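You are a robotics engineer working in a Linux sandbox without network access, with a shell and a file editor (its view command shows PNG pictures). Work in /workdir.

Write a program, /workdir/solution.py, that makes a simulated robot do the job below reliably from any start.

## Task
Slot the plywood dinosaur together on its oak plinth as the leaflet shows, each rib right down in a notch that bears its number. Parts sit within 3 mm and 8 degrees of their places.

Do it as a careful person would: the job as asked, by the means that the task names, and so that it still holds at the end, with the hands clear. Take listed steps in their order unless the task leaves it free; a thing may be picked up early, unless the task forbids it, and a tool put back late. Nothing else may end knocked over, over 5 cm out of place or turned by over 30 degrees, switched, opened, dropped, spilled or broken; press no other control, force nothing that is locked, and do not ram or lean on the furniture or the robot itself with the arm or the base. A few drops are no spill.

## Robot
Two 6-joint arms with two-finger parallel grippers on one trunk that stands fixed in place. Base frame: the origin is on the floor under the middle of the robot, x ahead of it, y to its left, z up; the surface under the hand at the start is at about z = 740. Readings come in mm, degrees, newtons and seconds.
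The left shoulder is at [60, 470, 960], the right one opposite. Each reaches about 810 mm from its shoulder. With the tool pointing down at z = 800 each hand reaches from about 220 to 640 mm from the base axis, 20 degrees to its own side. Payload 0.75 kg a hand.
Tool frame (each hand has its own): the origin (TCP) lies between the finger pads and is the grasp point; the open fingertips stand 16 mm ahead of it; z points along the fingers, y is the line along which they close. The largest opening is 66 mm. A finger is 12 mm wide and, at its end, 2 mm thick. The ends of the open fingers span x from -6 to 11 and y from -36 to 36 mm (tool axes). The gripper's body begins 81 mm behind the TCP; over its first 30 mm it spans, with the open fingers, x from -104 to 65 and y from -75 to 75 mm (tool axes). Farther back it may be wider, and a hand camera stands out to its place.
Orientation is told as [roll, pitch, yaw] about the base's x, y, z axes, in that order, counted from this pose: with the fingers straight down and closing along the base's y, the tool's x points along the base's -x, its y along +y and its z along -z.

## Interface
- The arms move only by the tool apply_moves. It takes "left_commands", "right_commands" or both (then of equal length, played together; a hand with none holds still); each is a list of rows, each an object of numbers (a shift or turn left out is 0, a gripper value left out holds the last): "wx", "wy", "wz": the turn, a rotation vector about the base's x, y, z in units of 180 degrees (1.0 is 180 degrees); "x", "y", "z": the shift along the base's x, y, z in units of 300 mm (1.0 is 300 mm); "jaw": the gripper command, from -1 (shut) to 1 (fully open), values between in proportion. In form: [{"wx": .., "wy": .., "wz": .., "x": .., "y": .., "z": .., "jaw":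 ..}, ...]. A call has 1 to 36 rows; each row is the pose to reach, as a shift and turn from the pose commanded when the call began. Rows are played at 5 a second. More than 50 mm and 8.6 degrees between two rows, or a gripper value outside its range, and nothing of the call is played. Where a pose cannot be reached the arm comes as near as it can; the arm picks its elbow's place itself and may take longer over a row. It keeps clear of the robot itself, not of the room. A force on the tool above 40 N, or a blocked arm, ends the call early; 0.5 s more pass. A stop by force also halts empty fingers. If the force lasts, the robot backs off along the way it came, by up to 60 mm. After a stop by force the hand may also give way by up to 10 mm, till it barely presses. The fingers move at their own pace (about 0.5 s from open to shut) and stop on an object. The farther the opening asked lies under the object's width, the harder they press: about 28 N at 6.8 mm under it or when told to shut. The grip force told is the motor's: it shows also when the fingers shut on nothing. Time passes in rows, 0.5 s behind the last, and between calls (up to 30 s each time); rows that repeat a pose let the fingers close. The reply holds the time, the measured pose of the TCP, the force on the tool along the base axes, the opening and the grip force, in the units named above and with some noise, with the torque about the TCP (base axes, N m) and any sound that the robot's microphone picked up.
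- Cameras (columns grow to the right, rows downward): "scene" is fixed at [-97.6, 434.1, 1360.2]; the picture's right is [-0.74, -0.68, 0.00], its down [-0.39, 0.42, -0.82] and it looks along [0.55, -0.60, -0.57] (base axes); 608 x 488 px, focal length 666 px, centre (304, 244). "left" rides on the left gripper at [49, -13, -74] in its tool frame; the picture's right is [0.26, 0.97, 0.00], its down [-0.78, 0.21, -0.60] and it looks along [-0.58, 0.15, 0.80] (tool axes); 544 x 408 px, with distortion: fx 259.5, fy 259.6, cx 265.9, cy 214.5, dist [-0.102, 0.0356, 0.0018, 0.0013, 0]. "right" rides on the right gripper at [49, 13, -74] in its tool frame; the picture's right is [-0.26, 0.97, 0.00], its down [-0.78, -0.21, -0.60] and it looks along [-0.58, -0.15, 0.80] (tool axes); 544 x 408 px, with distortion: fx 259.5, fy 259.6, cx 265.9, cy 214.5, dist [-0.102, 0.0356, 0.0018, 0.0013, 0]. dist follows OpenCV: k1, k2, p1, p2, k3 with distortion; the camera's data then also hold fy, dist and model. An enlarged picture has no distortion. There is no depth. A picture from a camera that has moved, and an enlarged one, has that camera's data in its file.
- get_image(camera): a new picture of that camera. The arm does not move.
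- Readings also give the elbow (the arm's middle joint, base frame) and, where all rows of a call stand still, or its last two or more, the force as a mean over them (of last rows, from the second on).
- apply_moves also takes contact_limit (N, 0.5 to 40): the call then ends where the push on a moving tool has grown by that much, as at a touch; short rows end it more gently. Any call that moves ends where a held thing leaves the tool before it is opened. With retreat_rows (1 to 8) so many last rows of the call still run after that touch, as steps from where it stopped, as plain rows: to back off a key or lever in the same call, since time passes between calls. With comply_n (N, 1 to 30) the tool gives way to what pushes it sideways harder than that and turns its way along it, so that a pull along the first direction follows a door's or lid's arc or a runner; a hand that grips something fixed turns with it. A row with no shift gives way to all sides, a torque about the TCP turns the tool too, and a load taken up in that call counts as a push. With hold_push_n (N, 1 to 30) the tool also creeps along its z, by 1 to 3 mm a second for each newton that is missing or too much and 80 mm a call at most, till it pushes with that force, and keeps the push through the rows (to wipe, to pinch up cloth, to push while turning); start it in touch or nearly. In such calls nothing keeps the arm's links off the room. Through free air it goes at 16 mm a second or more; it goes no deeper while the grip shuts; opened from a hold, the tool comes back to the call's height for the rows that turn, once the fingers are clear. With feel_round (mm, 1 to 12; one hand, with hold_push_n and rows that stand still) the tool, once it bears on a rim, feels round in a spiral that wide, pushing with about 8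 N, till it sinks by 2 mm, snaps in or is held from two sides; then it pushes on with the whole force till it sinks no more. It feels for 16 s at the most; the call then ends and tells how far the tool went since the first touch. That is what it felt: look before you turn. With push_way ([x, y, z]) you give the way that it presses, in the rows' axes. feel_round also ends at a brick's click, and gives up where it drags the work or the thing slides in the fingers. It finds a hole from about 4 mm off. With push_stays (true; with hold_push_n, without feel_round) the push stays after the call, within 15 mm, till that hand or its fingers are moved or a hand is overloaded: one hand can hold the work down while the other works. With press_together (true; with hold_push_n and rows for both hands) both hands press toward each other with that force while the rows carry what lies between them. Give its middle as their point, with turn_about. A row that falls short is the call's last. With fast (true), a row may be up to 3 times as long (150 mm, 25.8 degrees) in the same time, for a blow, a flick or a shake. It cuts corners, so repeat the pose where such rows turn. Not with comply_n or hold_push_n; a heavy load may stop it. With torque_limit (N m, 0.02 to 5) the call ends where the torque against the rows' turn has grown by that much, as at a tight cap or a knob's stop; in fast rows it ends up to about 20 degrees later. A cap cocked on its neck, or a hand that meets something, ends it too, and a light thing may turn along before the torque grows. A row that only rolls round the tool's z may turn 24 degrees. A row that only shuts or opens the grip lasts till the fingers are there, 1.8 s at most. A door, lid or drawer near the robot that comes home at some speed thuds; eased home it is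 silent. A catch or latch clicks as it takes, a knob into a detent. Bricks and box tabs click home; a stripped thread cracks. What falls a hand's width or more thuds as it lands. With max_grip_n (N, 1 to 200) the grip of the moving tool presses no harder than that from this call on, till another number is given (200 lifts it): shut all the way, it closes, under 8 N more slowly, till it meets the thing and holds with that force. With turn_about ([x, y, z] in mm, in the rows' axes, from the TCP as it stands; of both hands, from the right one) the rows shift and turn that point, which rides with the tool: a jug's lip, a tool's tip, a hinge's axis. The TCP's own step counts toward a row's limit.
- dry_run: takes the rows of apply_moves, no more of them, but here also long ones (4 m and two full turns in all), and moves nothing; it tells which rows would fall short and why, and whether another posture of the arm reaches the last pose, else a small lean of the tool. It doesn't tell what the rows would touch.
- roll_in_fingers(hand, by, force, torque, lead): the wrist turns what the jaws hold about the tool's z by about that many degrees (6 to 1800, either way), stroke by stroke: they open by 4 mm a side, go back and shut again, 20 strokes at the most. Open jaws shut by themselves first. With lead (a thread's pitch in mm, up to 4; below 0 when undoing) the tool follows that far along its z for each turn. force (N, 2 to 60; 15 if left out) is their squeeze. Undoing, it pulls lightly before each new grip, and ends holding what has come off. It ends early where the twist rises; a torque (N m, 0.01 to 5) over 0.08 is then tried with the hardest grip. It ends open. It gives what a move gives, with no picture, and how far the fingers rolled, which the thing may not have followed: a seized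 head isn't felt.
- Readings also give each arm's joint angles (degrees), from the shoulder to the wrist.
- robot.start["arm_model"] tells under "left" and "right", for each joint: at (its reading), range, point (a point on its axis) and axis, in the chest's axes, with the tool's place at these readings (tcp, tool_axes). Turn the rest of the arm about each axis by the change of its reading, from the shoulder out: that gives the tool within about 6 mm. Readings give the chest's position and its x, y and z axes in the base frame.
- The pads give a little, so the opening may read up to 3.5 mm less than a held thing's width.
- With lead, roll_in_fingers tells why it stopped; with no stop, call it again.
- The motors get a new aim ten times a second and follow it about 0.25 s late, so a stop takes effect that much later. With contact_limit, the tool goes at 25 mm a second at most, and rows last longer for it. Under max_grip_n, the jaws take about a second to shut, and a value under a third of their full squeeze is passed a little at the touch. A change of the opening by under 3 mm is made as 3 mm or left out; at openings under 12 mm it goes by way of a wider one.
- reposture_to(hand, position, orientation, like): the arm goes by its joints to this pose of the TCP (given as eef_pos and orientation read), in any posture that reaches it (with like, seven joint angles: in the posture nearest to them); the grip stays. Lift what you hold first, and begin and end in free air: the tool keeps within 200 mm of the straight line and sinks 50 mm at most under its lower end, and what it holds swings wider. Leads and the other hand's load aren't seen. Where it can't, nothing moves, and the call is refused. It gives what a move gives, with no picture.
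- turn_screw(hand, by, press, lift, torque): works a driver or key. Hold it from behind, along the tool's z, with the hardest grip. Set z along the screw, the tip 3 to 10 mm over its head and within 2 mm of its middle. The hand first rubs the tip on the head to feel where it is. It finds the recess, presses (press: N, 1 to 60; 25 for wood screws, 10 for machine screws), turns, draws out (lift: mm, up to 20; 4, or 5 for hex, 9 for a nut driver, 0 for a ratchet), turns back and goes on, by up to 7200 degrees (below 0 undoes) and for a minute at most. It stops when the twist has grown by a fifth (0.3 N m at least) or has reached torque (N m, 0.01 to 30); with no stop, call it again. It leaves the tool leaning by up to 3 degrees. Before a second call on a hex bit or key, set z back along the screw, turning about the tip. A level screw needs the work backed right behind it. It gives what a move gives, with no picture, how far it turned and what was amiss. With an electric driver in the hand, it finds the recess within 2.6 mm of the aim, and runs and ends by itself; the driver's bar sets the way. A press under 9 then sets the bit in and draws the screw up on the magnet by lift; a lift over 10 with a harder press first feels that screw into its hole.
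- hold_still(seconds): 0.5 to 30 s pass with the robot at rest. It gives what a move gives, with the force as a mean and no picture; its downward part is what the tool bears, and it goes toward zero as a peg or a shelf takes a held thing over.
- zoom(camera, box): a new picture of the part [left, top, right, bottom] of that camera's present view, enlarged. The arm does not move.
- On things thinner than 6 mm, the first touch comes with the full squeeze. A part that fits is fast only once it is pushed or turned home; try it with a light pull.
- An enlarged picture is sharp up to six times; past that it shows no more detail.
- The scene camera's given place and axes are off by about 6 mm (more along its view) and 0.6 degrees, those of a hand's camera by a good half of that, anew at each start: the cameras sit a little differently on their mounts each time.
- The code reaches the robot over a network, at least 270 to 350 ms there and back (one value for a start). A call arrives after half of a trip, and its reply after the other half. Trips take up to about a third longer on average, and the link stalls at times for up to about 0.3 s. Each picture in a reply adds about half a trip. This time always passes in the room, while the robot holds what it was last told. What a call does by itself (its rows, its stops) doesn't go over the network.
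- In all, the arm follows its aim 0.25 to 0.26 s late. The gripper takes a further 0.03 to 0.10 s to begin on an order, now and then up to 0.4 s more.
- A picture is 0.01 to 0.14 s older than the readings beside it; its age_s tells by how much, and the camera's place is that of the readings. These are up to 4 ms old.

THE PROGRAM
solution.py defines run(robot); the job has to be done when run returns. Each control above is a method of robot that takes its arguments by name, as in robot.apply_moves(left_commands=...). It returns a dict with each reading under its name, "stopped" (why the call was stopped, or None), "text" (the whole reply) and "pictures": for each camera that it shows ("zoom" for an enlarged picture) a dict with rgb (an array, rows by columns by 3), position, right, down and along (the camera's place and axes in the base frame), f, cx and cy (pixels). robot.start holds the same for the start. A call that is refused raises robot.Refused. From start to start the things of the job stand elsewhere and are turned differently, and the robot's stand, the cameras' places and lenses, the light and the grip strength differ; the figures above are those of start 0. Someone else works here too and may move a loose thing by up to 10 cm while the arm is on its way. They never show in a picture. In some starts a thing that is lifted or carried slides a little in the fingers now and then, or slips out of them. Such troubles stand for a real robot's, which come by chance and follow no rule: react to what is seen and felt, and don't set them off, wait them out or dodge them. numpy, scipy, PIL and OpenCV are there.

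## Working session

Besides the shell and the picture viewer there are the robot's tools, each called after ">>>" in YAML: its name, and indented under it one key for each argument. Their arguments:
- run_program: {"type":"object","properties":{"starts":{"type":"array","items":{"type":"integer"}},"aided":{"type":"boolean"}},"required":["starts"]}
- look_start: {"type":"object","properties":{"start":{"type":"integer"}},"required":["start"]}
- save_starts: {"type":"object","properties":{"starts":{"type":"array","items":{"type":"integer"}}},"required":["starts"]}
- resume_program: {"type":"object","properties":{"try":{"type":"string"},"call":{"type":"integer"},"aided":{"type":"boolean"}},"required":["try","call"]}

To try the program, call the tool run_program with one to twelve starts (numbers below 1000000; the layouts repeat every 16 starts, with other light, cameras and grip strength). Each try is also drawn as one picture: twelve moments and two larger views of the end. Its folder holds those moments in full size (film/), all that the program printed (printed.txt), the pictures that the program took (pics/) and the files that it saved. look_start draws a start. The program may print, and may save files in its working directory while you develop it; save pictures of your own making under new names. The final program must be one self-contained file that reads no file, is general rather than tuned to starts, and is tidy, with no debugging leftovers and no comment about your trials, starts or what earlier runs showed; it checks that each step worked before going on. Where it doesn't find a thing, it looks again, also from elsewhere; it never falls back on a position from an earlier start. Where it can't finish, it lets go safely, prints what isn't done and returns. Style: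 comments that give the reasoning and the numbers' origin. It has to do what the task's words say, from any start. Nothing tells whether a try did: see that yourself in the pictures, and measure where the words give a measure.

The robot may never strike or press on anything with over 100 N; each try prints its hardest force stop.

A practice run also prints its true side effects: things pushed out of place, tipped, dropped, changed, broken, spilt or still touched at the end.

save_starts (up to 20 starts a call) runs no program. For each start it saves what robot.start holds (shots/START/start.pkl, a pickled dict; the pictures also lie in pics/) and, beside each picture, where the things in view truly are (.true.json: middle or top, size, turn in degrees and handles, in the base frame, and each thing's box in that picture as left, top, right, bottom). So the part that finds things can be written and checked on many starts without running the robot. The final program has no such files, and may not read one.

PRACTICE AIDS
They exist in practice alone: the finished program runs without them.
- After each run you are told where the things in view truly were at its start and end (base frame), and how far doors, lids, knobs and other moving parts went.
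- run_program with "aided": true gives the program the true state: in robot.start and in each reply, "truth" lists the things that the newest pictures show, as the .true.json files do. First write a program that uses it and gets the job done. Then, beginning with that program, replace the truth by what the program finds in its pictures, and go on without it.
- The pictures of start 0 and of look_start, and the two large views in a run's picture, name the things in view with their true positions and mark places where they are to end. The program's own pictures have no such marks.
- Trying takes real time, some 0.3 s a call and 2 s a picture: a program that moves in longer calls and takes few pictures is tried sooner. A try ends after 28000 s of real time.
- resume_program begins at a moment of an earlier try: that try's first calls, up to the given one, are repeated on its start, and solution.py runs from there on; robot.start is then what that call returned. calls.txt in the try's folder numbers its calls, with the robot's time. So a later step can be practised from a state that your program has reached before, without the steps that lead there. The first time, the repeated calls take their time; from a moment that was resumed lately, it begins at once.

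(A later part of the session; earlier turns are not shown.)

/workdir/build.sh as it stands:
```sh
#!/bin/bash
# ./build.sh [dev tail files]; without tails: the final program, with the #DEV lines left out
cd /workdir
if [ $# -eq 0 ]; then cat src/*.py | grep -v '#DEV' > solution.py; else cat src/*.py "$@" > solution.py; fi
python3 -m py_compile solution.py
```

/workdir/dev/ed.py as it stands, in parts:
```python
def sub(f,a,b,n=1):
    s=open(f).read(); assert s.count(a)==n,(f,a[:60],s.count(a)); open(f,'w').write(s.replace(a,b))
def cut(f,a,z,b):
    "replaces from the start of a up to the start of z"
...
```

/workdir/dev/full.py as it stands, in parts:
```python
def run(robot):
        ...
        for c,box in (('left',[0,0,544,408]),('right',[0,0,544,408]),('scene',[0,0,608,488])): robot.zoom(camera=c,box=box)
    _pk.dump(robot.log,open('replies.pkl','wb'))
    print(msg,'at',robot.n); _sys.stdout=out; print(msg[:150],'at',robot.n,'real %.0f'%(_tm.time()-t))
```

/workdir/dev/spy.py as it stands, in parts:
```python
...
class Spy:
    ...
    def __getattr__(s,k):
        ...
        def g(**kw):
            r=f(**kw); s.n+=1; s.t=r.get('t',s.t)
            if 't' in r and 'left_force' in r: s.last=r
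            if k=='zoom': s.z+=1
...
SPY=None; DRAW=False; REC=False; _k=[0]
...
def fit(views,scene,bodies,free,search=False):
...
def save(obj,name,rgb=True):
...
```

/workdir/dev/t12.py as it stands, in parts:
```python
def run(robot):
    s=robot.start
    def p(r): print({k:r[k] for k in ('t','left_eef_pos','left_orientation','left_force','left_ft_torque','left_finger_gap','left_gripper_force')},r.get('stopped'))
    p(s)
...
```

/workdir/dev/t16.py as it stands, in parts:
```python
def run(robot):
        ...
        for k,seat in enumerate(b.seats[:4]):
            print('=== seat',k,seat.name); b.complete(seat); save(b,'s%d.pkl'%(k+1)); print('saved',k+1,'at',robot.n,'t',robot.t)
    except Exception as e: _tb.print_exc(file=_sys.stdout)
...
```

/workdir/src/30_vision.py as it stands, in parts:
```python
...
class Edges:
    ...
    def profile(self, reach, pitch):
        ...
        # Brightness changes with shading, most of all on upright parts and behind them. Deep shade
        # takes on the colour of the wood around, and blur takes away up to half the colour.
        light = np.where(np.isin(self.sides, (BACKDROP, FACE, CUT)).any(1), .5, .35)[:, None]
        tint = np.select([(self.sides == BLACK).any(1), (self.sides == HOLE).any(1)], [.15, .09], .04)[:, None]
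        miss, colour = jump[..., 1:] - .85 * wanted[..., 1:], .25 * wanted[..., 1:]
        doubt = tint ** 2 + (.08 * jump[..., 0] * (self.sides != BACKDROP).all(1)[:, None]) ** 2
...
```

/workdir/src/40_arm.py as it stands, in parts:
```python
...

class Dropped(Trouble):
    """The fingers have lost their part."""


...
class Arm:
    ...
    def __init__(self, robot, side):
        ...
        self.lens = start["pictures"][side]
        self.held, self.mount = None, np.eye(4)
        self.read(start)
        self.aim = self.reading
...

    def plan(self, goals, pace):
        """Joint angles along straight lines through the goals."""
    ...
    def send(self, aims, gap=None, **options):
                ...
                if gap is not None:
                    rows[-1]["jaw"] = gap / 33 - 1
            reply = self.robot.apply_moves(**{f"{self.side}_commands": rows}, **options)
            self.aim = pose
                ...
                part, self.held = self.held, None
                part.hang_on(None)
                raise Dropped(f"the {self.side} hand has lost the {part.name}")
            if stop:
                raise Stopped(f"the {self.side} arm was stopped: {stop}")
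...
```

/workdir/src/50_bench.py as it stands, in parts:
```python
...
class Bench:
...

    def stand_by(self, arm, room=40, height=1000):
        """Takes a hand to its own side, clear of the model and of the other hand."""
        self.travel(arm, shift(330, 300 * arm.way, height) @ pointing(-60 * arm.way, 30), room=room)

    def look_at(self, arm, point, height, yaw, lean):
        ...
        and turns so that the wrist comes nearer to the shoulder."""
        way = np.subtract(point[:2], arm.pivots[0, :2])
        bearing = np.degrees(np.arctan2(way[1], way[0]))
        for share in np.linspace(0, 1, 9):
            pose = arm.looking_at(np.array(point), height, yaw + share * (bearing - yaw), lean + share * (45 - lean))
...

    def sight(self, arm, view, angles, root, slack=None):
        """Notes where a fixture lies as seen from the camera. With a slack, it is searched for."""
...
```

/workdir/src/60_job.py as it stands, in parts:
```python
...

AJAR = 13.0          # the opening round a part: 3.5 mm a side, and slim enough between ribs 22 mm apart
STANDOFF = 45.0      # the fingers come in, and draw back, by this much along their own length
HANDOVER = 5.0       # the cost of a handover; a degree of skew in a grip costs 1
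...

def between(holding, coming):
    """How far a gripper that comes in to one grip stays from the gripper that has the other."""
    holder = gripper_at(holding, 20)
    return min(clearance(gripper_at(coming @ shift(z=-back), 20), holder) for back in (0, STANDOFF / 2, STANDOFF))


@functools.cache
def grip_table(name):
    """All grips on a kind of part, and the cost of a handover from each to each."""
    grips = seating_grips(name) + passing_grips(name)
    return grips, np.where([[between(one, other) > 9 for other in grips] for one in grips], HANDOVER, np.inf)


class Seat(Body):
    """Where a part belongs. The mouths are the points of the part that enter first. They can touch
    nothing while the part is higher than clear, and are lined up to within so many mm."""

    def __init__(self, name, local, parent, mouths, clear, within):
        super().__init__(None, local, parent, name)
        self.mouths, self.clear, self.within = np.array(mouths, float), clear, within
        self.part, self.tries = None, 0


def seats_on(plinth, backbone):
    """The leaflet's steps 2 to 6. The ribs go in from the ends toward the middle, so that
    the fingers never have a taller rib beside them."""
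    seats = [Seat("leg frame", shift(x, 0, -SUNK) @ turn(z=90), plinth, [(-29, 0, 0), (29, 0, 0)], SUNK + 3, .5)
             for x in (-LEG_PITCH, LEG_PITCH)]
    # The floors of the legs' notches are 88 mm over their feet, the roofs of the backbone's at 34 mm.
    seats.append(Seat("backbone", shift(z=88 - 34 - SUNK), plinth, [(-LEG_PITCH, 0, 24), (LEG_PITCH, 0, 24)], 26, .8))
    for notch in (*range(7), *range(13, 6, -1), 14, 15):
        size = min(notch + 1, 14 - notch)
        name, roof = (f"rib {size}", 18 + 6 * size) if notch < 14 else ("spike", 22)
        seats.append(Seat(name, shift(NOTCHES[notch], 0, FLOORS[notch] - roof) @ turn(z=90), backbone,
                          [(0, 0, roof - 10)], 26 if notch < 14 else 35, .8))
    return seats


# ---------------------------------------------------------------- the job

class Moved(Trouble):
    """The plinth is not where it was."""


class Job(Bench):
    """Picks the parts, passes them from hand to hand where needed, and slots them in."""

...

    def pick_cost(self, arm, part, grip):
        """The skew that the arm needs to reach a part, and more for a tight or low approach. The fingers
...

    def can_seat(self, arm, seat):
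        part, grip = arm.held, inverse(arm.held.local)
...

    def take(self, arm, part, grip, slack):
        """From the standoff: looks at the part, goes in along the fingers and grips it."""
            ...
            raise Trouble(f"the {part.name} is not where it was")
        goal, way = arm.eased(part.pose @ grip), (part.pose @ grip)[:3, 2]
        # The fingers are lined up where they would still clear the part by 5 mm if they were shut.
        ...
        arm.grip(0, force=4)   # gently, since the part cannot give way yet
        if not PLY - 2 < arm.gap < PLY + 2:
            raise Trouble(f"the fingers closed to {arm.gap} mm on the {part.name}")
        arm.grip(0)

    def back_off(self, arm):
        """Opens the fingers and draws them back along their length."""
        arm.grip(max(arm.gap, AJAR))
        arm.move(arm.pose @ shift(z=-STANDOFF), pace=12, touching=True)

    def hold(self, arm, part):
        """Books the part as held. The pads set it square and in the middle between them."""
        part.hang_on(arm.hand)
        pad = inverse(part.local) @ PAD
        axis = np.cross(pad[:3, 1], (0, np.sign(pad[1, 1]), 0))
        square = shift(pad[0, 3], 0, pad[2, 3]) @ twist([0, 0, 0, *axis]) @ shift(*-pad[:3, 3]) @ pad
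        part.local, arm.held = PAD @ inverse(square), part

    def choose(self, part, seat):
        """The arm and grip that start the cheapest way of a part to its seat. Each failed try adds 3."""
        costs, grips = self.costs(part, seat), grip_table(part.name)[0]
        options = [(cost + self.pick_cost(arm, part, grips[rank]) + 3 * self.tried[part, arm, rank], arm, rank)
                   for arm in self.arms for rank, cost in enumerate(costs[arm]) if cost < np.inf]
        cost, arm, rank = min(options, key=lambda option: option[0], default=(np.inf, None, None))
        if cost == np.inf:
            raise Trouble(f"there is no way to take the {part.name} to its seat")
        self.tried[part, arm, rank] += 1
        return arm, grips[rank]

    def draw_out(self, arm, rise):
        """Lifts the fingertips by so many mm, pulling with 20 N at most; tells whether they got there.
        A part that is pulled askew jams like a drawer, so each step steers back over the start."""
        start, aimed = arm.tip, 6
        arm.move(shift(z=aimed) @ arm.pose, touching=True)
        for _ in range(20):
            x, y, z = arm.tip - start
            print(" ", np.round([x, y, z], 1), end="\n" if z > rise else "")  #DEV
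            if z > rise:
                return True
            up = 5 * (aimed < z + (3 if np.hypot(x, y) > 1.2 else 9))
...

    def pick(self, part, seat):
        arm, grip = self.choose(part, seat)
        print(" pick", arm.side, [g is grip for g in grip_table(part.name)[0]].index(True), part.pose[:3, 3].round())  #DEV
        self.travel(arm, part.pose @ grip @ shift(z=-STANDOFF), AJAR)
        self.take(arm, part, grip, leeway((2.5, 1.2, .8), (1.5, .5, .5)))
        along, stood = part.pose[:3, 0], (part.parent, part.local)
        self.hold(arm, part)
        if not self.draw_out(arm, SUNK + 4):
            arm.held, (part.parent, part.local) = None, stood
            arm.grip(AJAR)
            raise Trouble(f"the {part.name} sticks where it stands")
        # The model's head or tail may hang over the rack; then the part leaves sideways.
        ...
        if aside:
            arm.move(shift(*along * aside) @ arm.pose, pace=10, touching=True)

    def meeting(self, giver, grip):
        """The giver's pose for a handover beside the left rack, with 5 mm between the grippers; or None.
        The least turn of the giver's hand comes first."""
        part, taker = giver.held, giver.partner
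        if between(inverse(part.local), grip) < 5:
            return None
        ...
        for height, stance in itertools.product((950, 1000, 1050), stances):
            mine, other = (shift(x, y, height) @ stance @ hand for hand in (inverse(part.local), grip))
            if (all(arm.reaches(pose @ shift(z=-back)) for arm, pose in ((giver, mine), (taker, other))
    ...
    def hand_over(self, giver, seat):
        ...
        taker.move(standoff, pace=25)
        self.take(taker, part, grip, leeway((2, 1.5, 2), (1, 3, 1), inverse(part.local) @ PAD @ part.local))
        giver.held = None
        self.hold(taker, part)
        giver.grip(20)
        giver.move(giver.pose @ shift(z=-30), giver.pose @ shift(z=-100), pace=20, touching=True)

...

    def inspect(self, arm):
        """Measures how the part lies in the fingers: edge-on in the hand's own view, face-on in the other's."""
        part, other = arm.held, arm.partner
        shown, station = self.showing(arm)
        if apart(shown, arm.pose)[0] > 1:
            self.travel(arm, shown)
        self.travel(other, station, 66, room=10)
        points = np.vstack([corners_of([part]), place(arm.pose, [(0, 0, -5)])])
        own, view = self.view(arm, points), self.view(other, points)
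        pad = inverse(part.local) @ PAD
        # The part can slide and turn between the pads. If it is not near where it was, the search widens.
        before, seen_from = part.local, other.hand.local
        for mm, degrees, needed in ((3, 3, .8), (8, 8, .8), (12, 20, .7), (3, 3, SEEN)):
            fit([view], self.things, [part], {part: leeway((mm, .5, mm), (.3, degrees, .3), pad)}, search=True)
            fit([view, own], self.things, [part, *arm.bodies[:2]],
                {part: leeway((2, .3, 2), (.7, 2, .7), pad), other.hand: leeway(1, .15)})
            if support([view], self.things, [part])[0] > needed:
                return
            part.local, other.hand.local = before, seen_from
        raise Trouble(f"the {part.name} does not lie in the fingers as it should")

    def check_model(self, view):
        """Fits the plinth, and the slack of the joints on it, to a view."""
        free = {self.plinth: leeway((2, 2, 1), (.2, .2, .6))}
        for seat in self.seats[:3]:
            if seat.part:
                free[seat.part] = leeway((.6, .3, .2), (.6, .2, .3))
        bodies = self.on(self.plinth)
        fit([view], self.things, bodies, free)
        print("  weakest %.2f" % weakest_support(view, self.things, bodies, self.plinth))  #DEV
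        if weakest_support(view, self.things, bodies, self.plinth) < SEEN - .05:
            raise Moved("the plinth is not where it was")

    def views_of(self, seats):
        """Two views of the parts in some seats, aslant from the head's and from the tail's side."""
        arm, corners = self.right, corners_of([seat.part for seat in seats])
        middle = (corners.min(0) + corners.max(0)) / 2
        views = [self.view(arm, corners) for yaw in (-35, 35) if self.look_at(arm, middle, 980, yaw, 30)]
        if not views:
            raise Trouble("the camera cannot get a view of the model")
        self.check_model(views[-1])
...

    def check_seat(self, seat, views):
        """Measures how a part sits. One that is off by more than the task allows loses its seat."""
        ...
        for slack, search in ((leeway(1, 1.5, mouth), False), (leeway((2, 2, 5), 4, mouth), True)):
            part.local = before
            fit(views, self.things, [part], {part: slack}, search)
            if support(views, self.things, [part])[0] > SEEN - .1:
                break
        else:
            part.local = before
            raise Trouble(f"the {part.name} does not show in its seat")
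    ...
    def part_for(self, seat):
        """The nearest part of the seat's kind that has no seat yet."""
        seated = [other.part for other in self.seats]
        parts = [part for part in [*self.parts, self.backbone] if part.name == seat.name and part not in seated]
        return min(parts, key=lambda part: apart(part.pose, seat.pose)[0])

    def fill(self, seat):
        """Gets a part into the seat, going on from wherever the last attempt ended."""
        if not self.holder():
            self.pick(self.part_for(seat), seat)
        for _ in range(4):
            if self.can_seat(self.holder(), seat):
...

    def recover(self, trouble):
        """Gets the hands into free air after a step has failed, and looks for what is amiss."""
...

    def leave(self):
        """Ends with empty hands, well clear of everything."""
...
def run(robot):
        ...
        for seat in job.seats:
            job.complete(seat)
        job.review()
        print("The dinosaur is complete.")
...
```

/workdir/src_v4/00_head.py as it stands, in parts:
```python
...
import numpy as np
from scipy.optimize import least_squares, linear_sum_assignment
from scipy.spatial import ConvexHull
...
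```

```bash
cd /workdir; python3 - <<'E'
import sys; sys.path.insert(0,'dev')
from ed import *
sub(H,"from scipy.optimize","from scipy.ndimage import gaussian_filter\nfrom scipy.optimize")
sub(V,'''        # takes on the colour of the wood around, and blur takes away up to half the colour.
''','''        # takes on the colour of the wood around, glare greys the stain, and blur takes up to half the colour.
''')
sub(V,'''        tint = np.select([(self.sides == BLACK).any(1), (self.sides == HOLE).any(1)], [.15, .09], .04)[:, None]
''','''        tint = np.select([self.sides == dark for dark in (BLACK, HOLE, STAINED)], [.15, .09, .07], .04).max(1)[:, None]
''')
s=open(V).read().rstrip('\n')+'''


def stray_plywood(views, scene, points):
    """How far the views speak for plywood at a grid of points. A view that shows plywood where the
    scene has none counts for it, one that shows something else counts against it."""
    total = 0
    for view in views:
        wood = wood_map(view, (FACE, CUT))
        rays = view.rays(np.indices(wood.shape)[::-1].reshape(2, -1).T)
        depth, _, _, material = (found.reshape(wood.shape) for found in view.cast(scene, rays))
        known = cv2.dilate(np.float32(np.isin(material, (FACE, CUT))), np.ones((5, 5)))
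        local = place(inverse(view.camera.pose), points.reshape(len(points), -1, 3))
        pixels = view.pixels(local)
        shown = view.within(pixels) & (local[..., 2] < sample(np.float32(np.minimum(depth, 1e4)), pixels))
        total = total + shown * sample(wood * (1 - .8 * known) - (1 - wood), pixels)
    return total.reshape(points.shape[:-1]) / len(views)


def likely_poses(views, scene, solid, spot):
    """The five poses in which a board, lying anyhow over a spot of the table, best covers stray plywood."""
    cell, wide = 3.0, 150 + solid.box[1, 0]
    low = spot + (-wide, -wide, -cell / 2)
    grid = low + cell * np.moveaxis(np.indices(np.int32(np.array([2 * wide, 2 * wide, 200]) / cell)), 0, -1)
    stray = stray_plywood(views, scene, grid)
    stray[[0, -1]] = stray[:, [0, -1]] = stray[..., [0, -1]] = -1
    chance, middle = np.random.default_rng(0), solid.corners.mean(0)
    points = chance.uniform(*solid.box[..., :2], (2000, 2)) @ [[1, 0, 0], [0, 0, 1]]
    points = points[solid.outside(points) < -1][:150] - middle
    # Each trial starts with one of its points on a likely spot; every other one lies flat.
    count, odds = 20000, np.maximum(gaussian_filter(stray, 1), 1e-3).ravel() ** 4
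    turns = Rotation.random(count, chance).as_matrix()
    turns[::2] = Rotation.from_euler("xz", chance.uniform((90, 0), (90, 360), (count // 2, 2)), True).as_matrix()
    middles = (chance.choice(grid.reshape(-1, 3), count, p=odds / odds.sum())
               - np.einsum("nij,nj->ni", turns, chance.choice(points, count)))

    def merits(field, middles, turns):
        cells = np.int32(np.rint((middles[:, None] + points @ turns.swapaxes(1, 2) - low) / cell))
        return field.take(np.ravel_multi_index(cells.T, field.shape, mode="clip")).mean(0)

    # The better trials each climb on their own, in ever smaller steps and in an ever sharper field.
    for count, blur, mm in ((600, 1, 4), (200, .7, 2.5), (60, .5, 1.5)):
        field = gaussian_filter(stray, blur)
        best = np.argsort(-merits(field, middles, turns))[:count]
        middles, turns = middles[best], turns[best]
        for _ in range(150):
            steps = chance.normal(size=(count, 6)) * chance.uniform(0, mm, (count, 1))
            moved = middles + steps[:, :3], turns @ Rotation.from_rotvec(steps[:, 3:] / solid.box[1].max() * 2).as_matrix()
            better = merits(field, *moved) > merits(field, middles, turns)
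            middles[better], turns[better] = moved[0][better], moved[1][better]
    poses = []
    for best in np.argsort(-merits(field, middles, turns)):
        pose = frame(middles[best], turns[best].T) @ shift(*-middle)
        if all(max(apart(pose @ flip, other)) > 10 for other in poses for flip in (np.eye(4), FLIP)):
            poses.append(pose)
    return poses[:5]


'''
open(V,'w').write(s)

sub(A,'''class Dropped(Trouble):
    """The fingers have lost their part."""
''','''class Lost(Trouble):
    """A part has fallen; it is booked where it was last."""

    def __init__(self, part, text):
        super().__init__(text)
        self.part = part
        part.hang_on(None)
''')
sub(A,'''                part.hang_on(None)
                raise Dropped(f"the {self.side} hand has lost the {part.name}")
''','''                raise Lost(part, f"the {part.name} has slipped from the {self.side} hand")
''')
sub(A,"        self.held, self.mount = None, np.eye(4)\n","        self.held, self.shut, self.mount = None, False, np.eye(4)\n")
sub(A,'''                    rows[-1]["jaw"] = gap / 33 - 1
''','''                    rows[-1]["jaw"], self.shut = gap / 33 - 1, gap == 0
''')
sub(A,'''    def plan(self, goals, pace):''','''    def bearing(self, point):
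        """The direction from the shoulder to a point, in degrees."""
        x, y = np.subtract(point[:2], self.pivots[0, :2])
        return np.degrees(np.arctan2(y, x))

    def plan(self, goals, pace):''')
sub(B,'''        way = np.subtract(point[:2], arm.pivots[0, :2])
        bearing = np.degrees(np.arctan2(way[1], way[0]))
''','''        bearing = arm.bearing(point)
''')
sub(B,'''    def sight(self, arm''','''    def look_round(self, spot, height, points=None):
        """Views of a spot from all the sides that the arm nearest to it can get to."""
        arm = min(self.arms, key=lambda arm: np.linalg.norm(spot - arm.pivots[0]))
        return [self.view(arm, points) for aslant, lean in ((-70, 25), (0, 45), (0, -5), (70, 25))
                if self.look_at(arm, spot, height, arm.bearing(spot) + aslant, lean)]

    def find_part(self, part):
        """Finds a part that has fallen: first under the place where it was last, then round every fixture."""
        self.things = [body for body in self.things if body is not part]
        scene, last = self.things + [part], part.local
        slack = leeway(3, 3, shift(*part.solid.corners.mean(0)))
        roots = [body for body in self.things if body.parent is None]
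        for body in [part, *sorted(roots, key=lambda root: apart(root.pose, last)[0])]:
            spot = np.r_[corners_of([body]).mean(0)[:2], self.table]
            views, tried = self.look_round(spot, 1030), []
            if REC: save((views, self.things, part, spot), "fits/%03d_lost.pkl" % SPY.n)  #DEV
            for part.local in likely_poses(views, self.things, part.solid, spot) if views else ():
                fit(views, scene, [part], {part: slack}, search=True)
                tried.append((certainty(views, scene, [part]), part.local))
            merit, part.local = max(tried, key=lambda entry: entry[0], default=(0, last))
            if merit > .3:
                corners = corners_of([part])
                views = self.look_round(corners.mean(0), 1000, corners)
                fit(views, scene, [part], {part: slack}, search=True)
                print("  lies", show_pose(part.pose), corners_of([part]).mean(0).round(1))  #DEV
                if certainty(views, scene, [part]) > SEEN - .1:
                    self.things = scene
                    return
        part.local = last
        raise Lost(part, f"the {part.name} is not to be found")

    def sight(self, arm''')

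sub(J,'''AJAR = 13.0          # the opening round a part: 3.5 mm a side, and slim enough between ribs 22 mm apart
''','''SPARE = 7.0          # the fingers open by this beyond a part: slim enough between ribs 22 mm apart
AJAR = PLY + SPARE
''')
cut(J,'def between(','    return min(clearance(gripper_at(coming','''@functools.cache
def loose_grips(solid):
    """Grips, with their widths, for a part that lies anyhow: on the faces, all round the outline, and
    across any two edges within 15 degrees of parallel. All are within 70 mm of the line of balance."""
    normal, sides, grips = np.array([0., 1, 0]), [], []
    ring = solid.corners[:len(solid.outline)] * (1, 0, 1)
    for ends in np.stack([ring, np.roll(ring, -1, 0)], 1):
        length = np.linalg.norm(ends[1] - ends[0])
        inward = np.cross(normal, ends[1] - ends[0]) / length
        if length > 7 and abs(ends[:, 0].mean()) < 70:
            sides.append((ends, inward * -np.sign(solid.outside(ends.mean(0, keepdims=True) + inward))))

    def add(spot, closing, way, width, tilts):
        for sign, tilt in itertools.product((1, -1), tilts):
            pad = frame(spot, [np.cross(sign * closing, way), sign * closing, way]) @ turn(y=tilt)
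            grip = pad @ shift(z=-abs(tilt) / 12) @ inverse(PAD)   # tilted, a corner of the fingertip goes ahead
            if clearance([Body(solid)], gripper_at(grip, width + SPARE)) > 2:
                grips.append((grip, width))

    for ends, inward in sides:
        if solid.outside(ends.mean(0, keepdims=True) + 10 * inward) < -2:
            add(ends.mean(0) + 10 * inward, normal, inward, PLY, (0, 35, -35))
    for (ends, inward), (others, backward) in itertools.combinations(sides, 2):
        if inward @ backward < -np.cos(np.radians(15)):
            closing = (inward - backward) / np.linalg.norm(inward - backward)
            along = np.cross(closing, normal)
            pairs = [pair[np.argsort(pair @ along)] for pair in (ends, others)]
            first, last = max(pair[0] @ along for pair in pairs), min(pair[1] @ along for pair in pairs)
            near, far = (np.interp((first + last) / 2, pair @ along, pair @ closing) for pair in pairs)
            if last - first > 4 and 10 < far - near < 52:
                # The fingertips go past the part or, if it lies on something, stop 2 mm short of that.
                for way, depth in itertools.product((normal, -normal), (6, 1)):
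                    add((along * (first + last) + closing * (near + far)) / 2 + depth * way,
                        closing, way, far - near, (0, 25, -25))
    return grips


def between(holding, coming, width=PLY):
    """How far a gripper that comes in to one grip stays from the gripper that has the other."""
    holder = gripper_at(holding, max(20, width + SPARE))
''')
sub(J,'''class Job(Bench):''','''class Tipped(Trouble):
    """The backbone has risen out of one leg frame and stuck."""


class Job(Bench):''')
cut(J,'    def pick_cost(','    def can_seat(','''    def pick_cost(self, arm, part, grip, width=PLY):
        """The skew that the arm needs to reach a part, and more for a tight or low approach. The fingers
        pinch with their very ends, so they take up to 10 degrees of skew."""
        pose = part.pose @ grip
        poses = [pose @ shift(z=-STANDOFF)] + [shift(z=height) @ pose for height in (0, 12, 25, 40)]
        if not all(arm.works_at(pose, ease=10) for pose in poses[:2]):
            return np.inf
        room = self.room_for(arm, poses, part, width + SPARE)
        spared = self.on(self.plinth) if part.parent in self.racks.values() else []
        if room < .5 or (spared and self.room_for(arm, poses, part, others=spared) < 10):
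            return np.inf
        return sum(apart(arm.eased(pose), pose)[1] for pose in poses[:2]) + max(3 - room, 0) + pose[2, 2]

''')
cut(J,'    def take(self','        goal, way = ','''    def take(self, arm, part, grip, slack, width=PLY):
        """From the standoff: looks at the part, goes in along the fingers and grips it."""
        view, before = self.view(arm, corners_of([part])), part.local
        fit([view], self.things, [part], {part: slack}, search=True)
        if support([view], self.things, [part])[0] < SEEN - .1:
            part.local = before
            raise Trouble(f"the {part.name} is not where it was")
''')
sub(J,"        if not PLY - 2 < arm.gap < PLY + 2:\n","        if abs(arm.gap - width) > 1.5 + width / 12:\n")
cut(J,'    def back_off(','    def draw_out(','''    def back_off(self, arm):
        """Opens the fingers and draws them back along their length."""
        arm.grip(max(arm.gap + (SPARE + 1) * arm.shut, AJAR))
        arm.move(arm.pose @ shift(z=-STANDOFF), pace=12, touching=True)

    def hold(self, arm, part, grip):
        """Books the part as held. The pads set it square and in the middle between them."""
        part.hang_on(arm.hand)
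        off = inverse(part.local @ grip @ PAD) @ PAD
        axis = np.cross(off[:3, 1], (0, 1, 0))
        square = shift(off[0, 3], 0, off[2, 3]) @ twist([0, 0, 0, *axis]) @ shift(*-off[:3, 3]) @ off
        part.local, arm.held = PAD @ inverse(grip @ PAD @ square), part

    def choose(self, part, seat):
        """The arm, grip and width that start the cheapest way of a part to its seat. Each failed try adds 3."""
        costs, known = self.costs(part, seat), grip_table(part.name)[0]
        grips = [(grip, PLY) for grip in known] + (loose_grips(part.solid) if part.parent is None else [])
        options = [(np.inf, None, None)]
        for arm, (rank, (grip, width)) in itertools.product(self.arms, enumerate(grips)):
            cost = costs[arm][rank] if rank < len(known) else HANDOVER
            if cost < np.inf:
                cost += self.pick_cost(arm, part, grip, width) + 3 * self.tried[part, arm, rank]
            if cost < np.inf and rank >= len(known):
                cost += min((onward for onward, other in zip(costs[arm.partner], known)
                             if between(grip, other, width) > 9), default=np.inf)
            options.append((cost, arm, rank))
        cost, arm, rank = min(options, key=lambda option: option[0])
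        print(" choose", cost, rank, sum(o[0] < np.inf for o in options), "of", len(options))  #DEV
        if cost == np.inf:
            raise Trouble(f"there is no way to take the {part.name} to its seat")
        self.tried[part, arm, rank] += 1
        return arm, *grips[rank]

''')
cut(J,'    def pick(self','        if not self.draw_out(','''    def pick(self, part, seat):
        arm, grip, width = self.choose(part, seat)
        print(" pick", arm.side, round(width, 1), part.pose[:3, 3].round(), show_pose(grip @ PAD))  #DEV
        self.travel(arm, part.pose @ grip @ shift(z=-STANDOFF), width + SPARE)
        slack = leeway((2.5, 1.2, .8), (1.5, .5, .5)) if part.parent else leeway(1.5, 1, grip @ PAD)
        # Across the edges, the fingertips go on till they just touch what the part lies on.
        self.take(arm, part, grip @ shift(z=2 * (width > PLY)), slack, width)
        along, stood = part.pose[:3, 0], (part.parent, part.local)
        self.hold(arm, part, grip)
''')
sub(J,'''            arm.grip(AJAR)
            raise Trouble(f"the {part.name} sticks where''','''            arm.grip(width + SPARE)
            raise Trouble(f"the {part.name} sticks where''')
sub(J,'''            arm.move(shift(*along * aside) @ arm.pose, pace=10, touching=True)
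''','''            arm.move(shift(*along * aside) @ arm.pose, pace=10, touching=True)
        if stood[0] is None:
            self.inspect(arm)
''')
cut(J,'        if between(inverse(part.local), grip) < 5:','            mine, other = ','''        if between(inverse(part.local), grip, giver.gap) < 5:
            return None
        middle = shift(*-part.solid.corners.mean(0))
        x, y = self.racks[self.left].pose[:2, 3] + (-70, -120)
        others = [body for body in self.things if body is not part]

        def stances(pitches, rolls):
            turns = [turn(z=yaw) @ turn(y=pitch) @ turn(x=roll) @ middle
                     for yaw in range(0, 360, 30) for pitch in pitches for roll in rolls]
            turns.sort(key=lambda stance: apart(stance @ inverse(part.local), giver.pose)[1])
            return itertools.product((950, 1000, 1050), turns)

        # The part stays about upright, unless it was picked up anyhow.
        for height, stance in [*stances((0, -25, 25), (0,)), *stances(range(0, 360, 45), (0, -45, 45))]:
''')
sub(J,'''        self.take(taker, part, grip, leeway((2, 1.5, 2), (1, 3, 1), inverse(part.local) @ PAD @ part.local))
        giver.held = None
        self.hold(taker, part)
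        giver.grip(20)
''','''        self.take(taker, part, grip, leeway((2.5, 2, 2.5), (1, 3, 1), inverse(part.local) @ PAD))
        giver.held = None
        self.hold(taker, part, grip)
        giver.grip(max(20, giver.gap + SPARE + 1))
''')
cut(J,'    def inspect(','    def views_of(','''    def inspect(self, arm):
        """Measures how the part lies in the fingers: edge-on in the hand's own view, face-on in the other's.
        A part that is held across its edges faces the hand's own camera, and may sit askew."""
        part, other, across = arm.held, arm.partner, arm.gap > PLY + 2
        shown, station = self.showing(arm)
        if apart(shown, arm.pose)[0] > 1:
            self.travel(arm, shown)
        self.travel(other, station, 66, room=10)
        points = np.vstack([corners_of([part]), place(arm.pose, [(0, 0, -5)])])
        own, view = self.view(arm, points), self.view(other, points)
        pad, facing, askew = inverse(part.local) @ PAD, [own if across else view], 4 if across else .3
        # The part can slide and turn between the pads. If it is not near where it was, the search widens.
        before, seen_from = part.local, other.hand.local
        for mm, degrees, needed in ((3, 3, .8), (8, 8, .8), (12, 20, .7), (3, 3, SEEN)):
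            fit(facing, self.things, [part], {part: leeway((mm, .5, mm), (askew, degrees, askew), pad)}, search=True)
            fit([view, own], self.things, [part, *arm.bodies[:2]],
                {part: leeway((2, .3, 2), (askew + .4, 2, askew + .4), pad), other.hand: leeway(1, .15)})
            if support(facing, self.things, [part])[0] > needed:
                return
            part.local, other.hand.local = before, seen_from
        raise Trouble(f"the {part.name} does not lie in the fingers as it should")

    def check_model(self, view):
        """Fits the plinth, and the slack of the joints on it, to a view. If that fails, it is
        tried with the backbone free to have tipped."""
        free = {self.plinth: leeway((2, 2, 1), (.2, .2, .6))}
        free.update({seat.part: leeway((.6, .3, .2), (.6, .2, .3)) for seat in self.seats[:3] if seat.part})
        bodies, before, spine = self.on(self.plinth), {body: body.local for body in free}, self.seats[2]
        for search in (False, True):
            if search and spine.part:
                free[spine.part] = leeway((1.5, .3, 4), (.6, 3, .3))
            fit([view], self.things, bodies, free, search)
            print("  weakest %.2f" % weakest_support(view, self.things, bodies, self.plinth))  #DEV
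            if weakest_support(view, self.things, bodies, self.plinth) > SEEN - .05:
                break
            for body, local in before.items():
                body.local = local
        else:
            raise Moved("the plinth is not where it was")
        if spine.part and (place(spine.part.pose, spine.mouths) - place(spine.pose, spine.mouths))[:, 2].max() > 2.5:
            raise Tipped("the backbone has tipped")

''')
sub(J,'''            part.local = before
            raise Trouble(f"the {part.name} does not show in its seat")
''','''            part.local = before
            if len(views) == 1:
                raise Trouble(f"the {part.name} does not show in its seat")
            seat.part = None
            raise Lost(part, f"the {part.name} is not in its seat")
''')
sub(J,'''        """The nearest part of the seat's kind that has no seat yet."""''','''        """The nearest part of the seat's kind that has no seat yet; one that has fallen comes first."""''')
sub(J,"key=lambda part: apart(part.pose, seat.pose)[0])","key=lambda part: (part.parent is not None, apart(part.pose, seat.pose)[0]))")
cut(J,'    def fill(self','        if not self.holder():','''    def fill(self, seat):
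        """Gets a part into the seat, or makes sure of the one in it, going on from wherever the last attempt ended."""
        if seat.part:
            return self.check_seat(seat, self.views_of([seat]))
''')
cut(J,'    def recover(','    def leave(','''    # Putting things right.

    def press_home(self):
        """Grips a part that sits between the legs and pushes the tipped backbone back down with it."""
        arm, spine = self.right, self.seats[2]
        if arm.held:
            self.hand_over(arm, next(seat for seat in self.seats if not seat.part))
        self.stand_by(self.left)
        parts = [seat.part for seat in self.seats[2:] if seat.part and abs(seat.local[0, 3]) < LEG_PITCH / 1.5]
        cost, part, grip = min(((self.pick_cost(arm, part, grip), part, grip)
                                for part in parts for grip in seating_grips(part.name)), key=lambda option: option[0])
        if cost == np.inf:
            raise Trouble("there is no way to press the backbone home")
        self.travel(arm, part.pose @ grip @ shift(z=-STANDOFF), AJAR)
        self.take(arm, part, grip, leeway(1, .5, grip @ PAD))
        # 6 mm beyond the seat make a push of about 9 N.
        spot = place(inverse(spine.part.pose), arm.tip)
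        arm.step(place(spine.pose, spot) - arm.tip - (0, 0, 6))
        spine.part.local = spine.local
        self.back_off(arm)

    def recover(self, trouble):
        """Gets the hands into free air after a step has failed, and looks for what is amiss."""
        for arm in self.arms:
            if not arm.held and self.room_for(arm, [arm.pose], None, arm.gap) < 20:
                self.back_off(arm)
        if isinstance(trouble, Moved):
            self.find_plinth()
        elif isinstance(trouble, Tipped):
            self.press_home()
        elif self.holder():
            self.inspect(self.holder())
        else:
            for arm in self.arms:
                self.stand_by(arm, gap=66)
            # A part that lies loose may have been pushed meanwhile, so it is looked for every time.
            for part in [*self.parts, self.backbone]:
                if part.parent is None:
                    self.find_part(part)

    def insist(self, step, *arguments):
        """Does a step; while it fails, recovers and tries it anew."""
        trouble = None
        for _ in range(8):
            try:
                if trouble:
                    self.recover(trouble)
                return step(*arguments)
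            except Trouble as new:
                trouble = new
                print(f"Setback: {trouble}.")
                print("   !! trouble at", SPY.n)  #DEV
        raise trouble

    def review(self):
        """Measures the finished model, half by half, and goes back to any part that does not sit well."""
        for seats in (self.seats[:10], self.seats[10:]):
            views = self.insist(self.views_of, seats)
            for seat in seats:
                try:
                    self.check_seat(seat, views)
                except Trouble as trouble:
                    print(f"Setback: {trouble}.")
                    self.insist(self.fill, seat)

    def put_down(self, arm):
        """Lowers the part onto the table between the racks, where there is most room, and lets go."""
        part = arm.held
        others = [body for body in self.things if body is not part]
        spots = np.linspace(*(place(rack.pose, (-90, 0, 0)) for rack in self.racks.values()), 14)
        poses = [shift(*spot) @ pointing(yaw) for spot in spots for yaw in range(0, 360, 45)]
        poses = [shift(z=self.table - corners_of(self.loaded(arm, pose))[:, 2].min()) @ pose for pose in poses]
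        poses = [pose for pose in poses if arm.works_at(pose)]
        if not poses:
            raise Trouble(f"there is no place to put the {part.name} down")
        pose = max(poses, key=lambda pose: clearance(self.loaded(arm, pose), others))
        self.travel(arm, shift(z=20) @ pose)
        arm.move(pose, pace=6, touching=True)
        part.hang_on(None)
        arm.held = None
        self.back_off(arm)

''')
sub(J,"            job.complete(seat)\n","            job.insist(job.fill, seat)\n")
sub(B,'''    def stand_by(self, arm, room=40, height=1000):''','''    def stand_by(self, arm, gap=None, room=40, height=1000):''')
sub(B,"pointing(-60 * arm.way, 30), room=room)","pointing(-60 * arm.way, 30), gap, room)")
for f in ('dev/full.py','dev/t16.py','dev/t15.py'): sub(f,'b.complete(seat)','b.insist(b.fill,seat)')
E
cat > /tmp/e.py <<'E'
exec(open('/workdir/dev/off.py').read())
for n,s in [*SHAPES.items(),('bb',BACKBONE)]:
    t=_tm.time(); g=loose_grips(s); print(n,len(g),sum(w==PLY for _,w in g),sorted({(round(w),*map(int,(p@PAD)[[0,2],3].round())) for p,w in g if w>PLY and abs(p[1,2])>.99}),'%.1f'%(_tm.time()-t))
E
python3 /tmp/e.py; grep -n 'saved' runs/038_start127/log.txt | tr '\n' ' '
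```

```text
rib 1 174 78 [(20, 0, 51), (41, 0, 6), (42, 0, 12)] 0.1
rib 2 180 108 [(21, 0, 59), (51, 0, 15)] 0.1
rib 3 144 120 [(22, 0, 66)] 0.1
rib 4 160 120 [(23, 0, 74), (26, -13, 40), (26, 13, 40)] 0.1
rib 5 172 132 [(24, 0, 81), (27, -14, 46), (27, 14, 46)] 0.1
rib 6 188 132 [(25, 0, 89), (28, -15, 52), (28, 15, 52)] 0.1
rib 7 202 138 [(26, 0, 96), (29, -16, 58), (29, 16, 58)] 0.1
leg frame 258 130 [(17, -29, 6), (17, 29, 6), (18, -30, 30), (18, 30, 30), (22, -28, 62), (22, 28, 62)] 0.2
spike 42 18 [(30, 0, 11)] 0.0
bb 243 75 [(42, -58, 45), (42, 58, 45), (44, -41, 49), (44, 41, 49), (47, -19, 53), (47, 19, 53), (48, 0, 54)] 0.6
9:saved 0 at 48 30:saved 1 at 99 t 258.3 47:saved 2 at 133 t 333.8 64:saved 3 at 160 t 386.2 81:saved 4 at 195 t 467.2 98:saved 5 at 226 t 533.9 117:saved 6 at 281 t 647.2 137:saved 7 at 322 t 737.5 174:saved 8 at 421 t 940.7 183:    print('=== seat',k,seat.name); b.complete(seat); save(b,'s%d.pkl'%(k+1)); print('saved',k+1,'at',robot.n,'t',robot.t) 
```

```bash
cd /workdir; python3 - <<'E'
import sys; sys.path.insert(0,'dev')
from ed import *
sub(J,"    def check_seat(self, seat, views):","    def check_seat(self, seat, views, last_look=False):")
sub(J,"            if len(views) == 1:\n","            if not last_look:\n")
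sub(J,"self.views_of([seat]))","self.views_of([seat]), last_look=True)")
E
cat > dev/t18.py <<'E'
def run(robot):
    global SPY,REC
    SPY=robot=Spy(robot); t=_tm.time(); REC=True
    b=load('/workdir/runs/038_start127/fail.pkl'); L,R=b.left,b.right; b.screens=[]
    for a in (L,R): a.read(robot.start); a.shut=a is L
    p,L.held=L.held,None
    b.recover(Lost(p,'')); print('real',_tm.time()-t)
    save(b,'found.pkl'); print('saved at',robot.n)
    b.insist(b.fill,b.seats[8])
E
./build.sh dev/spy.py dev/t18.py
```

```text
(no output)
```

>>> resume_program:
  try: "038_start127"
  call: 431
  aided: true

```text
start 127: the program ran to its end; ended at 1164 s after 74 calls; force stops 0; side effects: none; picture: runs/047_start127/film.png
truly, at the start (base frame, mm): oak plinth middle [366.0, -133.0, 751.0], turned -78.0 degrees; leg frame middle [585.0, 105.0, 796.0], turned 0.0 degrees; leg frame middle [585.0, -545.0, 796.0], turned 0.0 degrees; dinosaur backbone middle [565.0, -229.0, 785.0], turned -90.0 degrees; size one rib middle [375.0, 105.0, 778.0], turned 0.0 degrees; size two rib middle [345.0, -545.0, 783.0], turned 0.0 degrees; size three rib middle [465.0, 105.0, 787.0], turned 0.0 degrees; size four rib middle [435.0, -545.0, 792.0], turned 0.0 degrees; size five rib middle [435.0, 105.0, 796.0], turned 0.0 degrees; size six rib middle [555.0, -545.0, 801.0], turned 0.0 degrees; size seven rib middle [525.0, 105.0, 805.0], turned 0.0 degrees; size seven rib middle [495.0, -545.0, 805.0], turned 0.0 degrees; size six rib middle [555.0, 105.0, 801.0], turned 0.0 degrees; size five rib middle [525.0, -545.0, 796.0], turned 0.0 degrees; size four rib middle [495.0, 105.0, 792.0], turned 0.0 degrees; size three rib middle [465.0, -545.0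, 787.0], turned 0.0 degrees
truly, at the end (base frame, mm): oak plinth middle [366.0, -132.0, 751.0], turned -78.0 degrees; leg frame middle [353.0, -68.0, 800.0], turned 102.0 degrees; leg frame middle [380.0, -197.0, 800.0], turned -78.0 degrees; dinosaur backbone middle [368.0, -142.0, 843.0], turned -79.0 degrees; size one rib middle [338.0, 8.0, 840.0], turned -79.0 degrees; size two rib middle [345.0, -545.0, 783.0], turned 0.0 degrees; size three rib middle [347.0, -35.0, 849.0], turned 102.0 degrees; size four rib middle [435.0, -545.0, 792.0], turned 0.0 degrees; size five rib middle [356.0, -79.0, 862.0], turned -78.0 degrees; size six rib middle [555.0, -545.0, 801.0], turned 0.0 degrees; size seven rib middle [521.0, 105.0, 805.0], turned 0.0 degrees; size seven rib middle [495.0, -545.0, 805.0], turned 0.0 degrees; size six rib middle [360.0, -100.0, 867.0], turned -78.0 degrees; size five rib middle [525.0, -545.0, 796.0], turned 0.0 degrees; size four rib middle [351.0, -57.0, 856.0], turned -79.0 degrees; size three rib middle [465.0, -545.0, 787.0], turned 0.0 degrees
  fit1@443 find_part S | rib 6 d=[ 1.1 -0.5  0.4] [ 0.  -0.8  0.6] sup 0.90/115 0.90/39 0.96/53 0.91/56
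  fit2@443 find_part S | rib 6 d=[ 5.9 -1.1 -2.1] [-1.7 -9.  -0. ] sup 0.92/123 0.90/41 0.97/72 0.89/56
  fit3@443 find_part S | rib 6 d=[3.4 5.6 0. ] [ 4.4 -1.5 -7.9] sup 0.94/121 0.90/42 1.00/61 0.91/56
  fit4@443 find_part S | rib 6 d=[-0.5 -2.4 -9.7] [-1.8  0.1  2.5] sup 0.67/87 0.75/28 0.94/51 0.86/35
  fit5@451 find_part S | rib 6 d=[ 0.7 -0.2  0.3] [ 0.2 -0.2 -0.5] sup 0.89/150 0.54/80 1.00/50 0.25/71
  lies [542.  140.4 813.4] [ 94.4  78.5 -32.6] [550.8 100.5 790.1]
real 55.72426891326904
saved at 451
 choose 5.62096657261894 56 6 of 405
 pick left 6.0 [542. 140. 813.] [31.4  0.  10. ] [0. 0. 0.]
  fit6@453 take S | rib 6 d=[-0.2  0.  -0. ] [-0.2  0.2  0.1] sup 0.80/103
 3.7 1.5 1.3 1.0 take miss 16 [ 1.  -0.3 -0.1] take miss 16 [-0.2  0.8 -0.3]
  [-0.3  0.6  2.1]  [ 0.5 -0.1  7.7]  [ 1.3 -0.4 14.2]  [ 1.  -0.8 19. ]
  fit7@469 inspect S | rib 6 d=[-1.4  0.1  0.6] [-0.1 -0.  -0.2] sup 1.00/207
  fit8@469 inspect | rib 6 d=[ 0.4 -0.   0.4] [ 0.1 -0.1 -0.1] |  d=[ 0.5 -0.1  0.1] [ 0.  0. -0.] sup 1.00/284 0.97/181
 hand over 1
  fit9@475 take S | rib 6 d=[ 0.6  0.3 -0.4] [ 0.1 -0.1  0.1] sup 0.94/112
 3.2 1.6 0.6 take miss 22 [-0.8 -0.1 -0.6] take miss 22 [-0.1 -0.  -0. ]
  fit10@486 check_model | plinth d=[ 0.1  0.  -0.4] [-0.  -0.  -0.2] sup 0.80/885
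  weakest 0.74
  fit11@489 inspect S | rib 6 d=[-0.4 -0.7 -1.7] [-0.1 -0.2 -0. ] sup 0.96/126
  fit12@489 inspect | rib 6 d=[0.7 0.8 1. ] [0.3 0.1 0. ] |  d=[-1.3 -0.5  0.3] [-0. -0.  0.] sup 0.95/196 0.94/181
  fit13@492 insert | rib 6 d=[-0.2 -0.  -0. ] [-0.1  0.1 -0.1] sup 0.84/94
  fit14@492 check_model | plinth d=[ 0.4  0.1 -0.4] [-0.   0.   0.1] sup 0.81/409
  weakest 0.82
 2.0 0.5  [-0.2 -0.5 22.8]  [-0.2  0.1 18.4]  [-0.3  0.1 14.6]  [-0.1  0.3 10.6]  [-0.3 -0.   6.6]  [-0.4  0.2  3.3]  [-0.5 -0.2  0.7] debt 2.2 [-0.2  0.1 -0.1]
  fit15@505 check_model | plinth d=[-0.2 -0.6  0.8] [ 0. -0.  0.] sup 0.78/481
  weakest 0.77
  fit16@505 check_seat | rib 6 d=[-0.3  0.1 -0. ] [-0.   0.3 -0.3] sup 0.81/85
  sits 0.1 mm 0.4 deg
```

```bash
cd /workdir; cat > dev/drops.py <<'E'
def run(robot):
    global SPY,REC
    SPY=robot=Spy(robot); t=_tm.time(); REC=True
    out=_sys.stdout; _sys.stdout=open('log.txt','w',buffering=1); k=-1
    b=Job(robot); rng=np.random.default_rng(int(abs(robot.start['left_force'][0])*1000+robot.start['left_eef_pos'][0]*10)); dropped=set(); res=[]
    fol=Arm.follow
    def follow(s,path,gap=None):
        if s.held and s.held not in dropped and len(path)>5 and _sys._getframe(2).f_code.co_name=='travel' and rng.random()<.4 and (s.held.name!='backbone' or rng.random()<.7):
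            fol(s,path[:rng.integers(2,len(path)-1)],gap); p=s.held; dropped.add(p); s.held=None
            print('DROP',p.name,s.side,corners_of([p]).mean(0).round(),'at',robot.n); p.hang_on(None); s.send([s.aim]*4,20); s.send([s.aim]*3,0); raise Lost(p,'test drop')
        return fol(s,path,gap)
    Arm.follow=follow
    b.prepare(); b.shots=[]; b.sightings=[]
    for k,seat in enumerate(b.seats):
        print('=== seat',k,seat.name); n=len(dropped)
        try: b.insist(b.fill,seat); res.append('+' if len(dropped)>n else '.')
        except Exception as e:
            _tb.print_exc(file=_sys.stdout,limit=-2); res.append('X'); save(b,'fail%d.pkl'%k); print('saved fail at',robot.n)
            for a in b.arms:
                if a.held: b.put_down(a)
            for p in b.parts:
                if p.parent is None: b.parts=[q for q in b.parts if q is not p]
            if k<3: break
            continue
        save(b,'s%d.pkl'%(k+1)); print('saved',k+1,'at',robot.n,'t',robot.t)
    _pk.dump(robot.log,open('replies.pkl','wb'))
    _sys.stdout=out; print(''.join(res),'real %.0f'%(_tm.time()-t))
E
./build.sh dev/spy.py dev/drops.py
```

```text
(no output)
```

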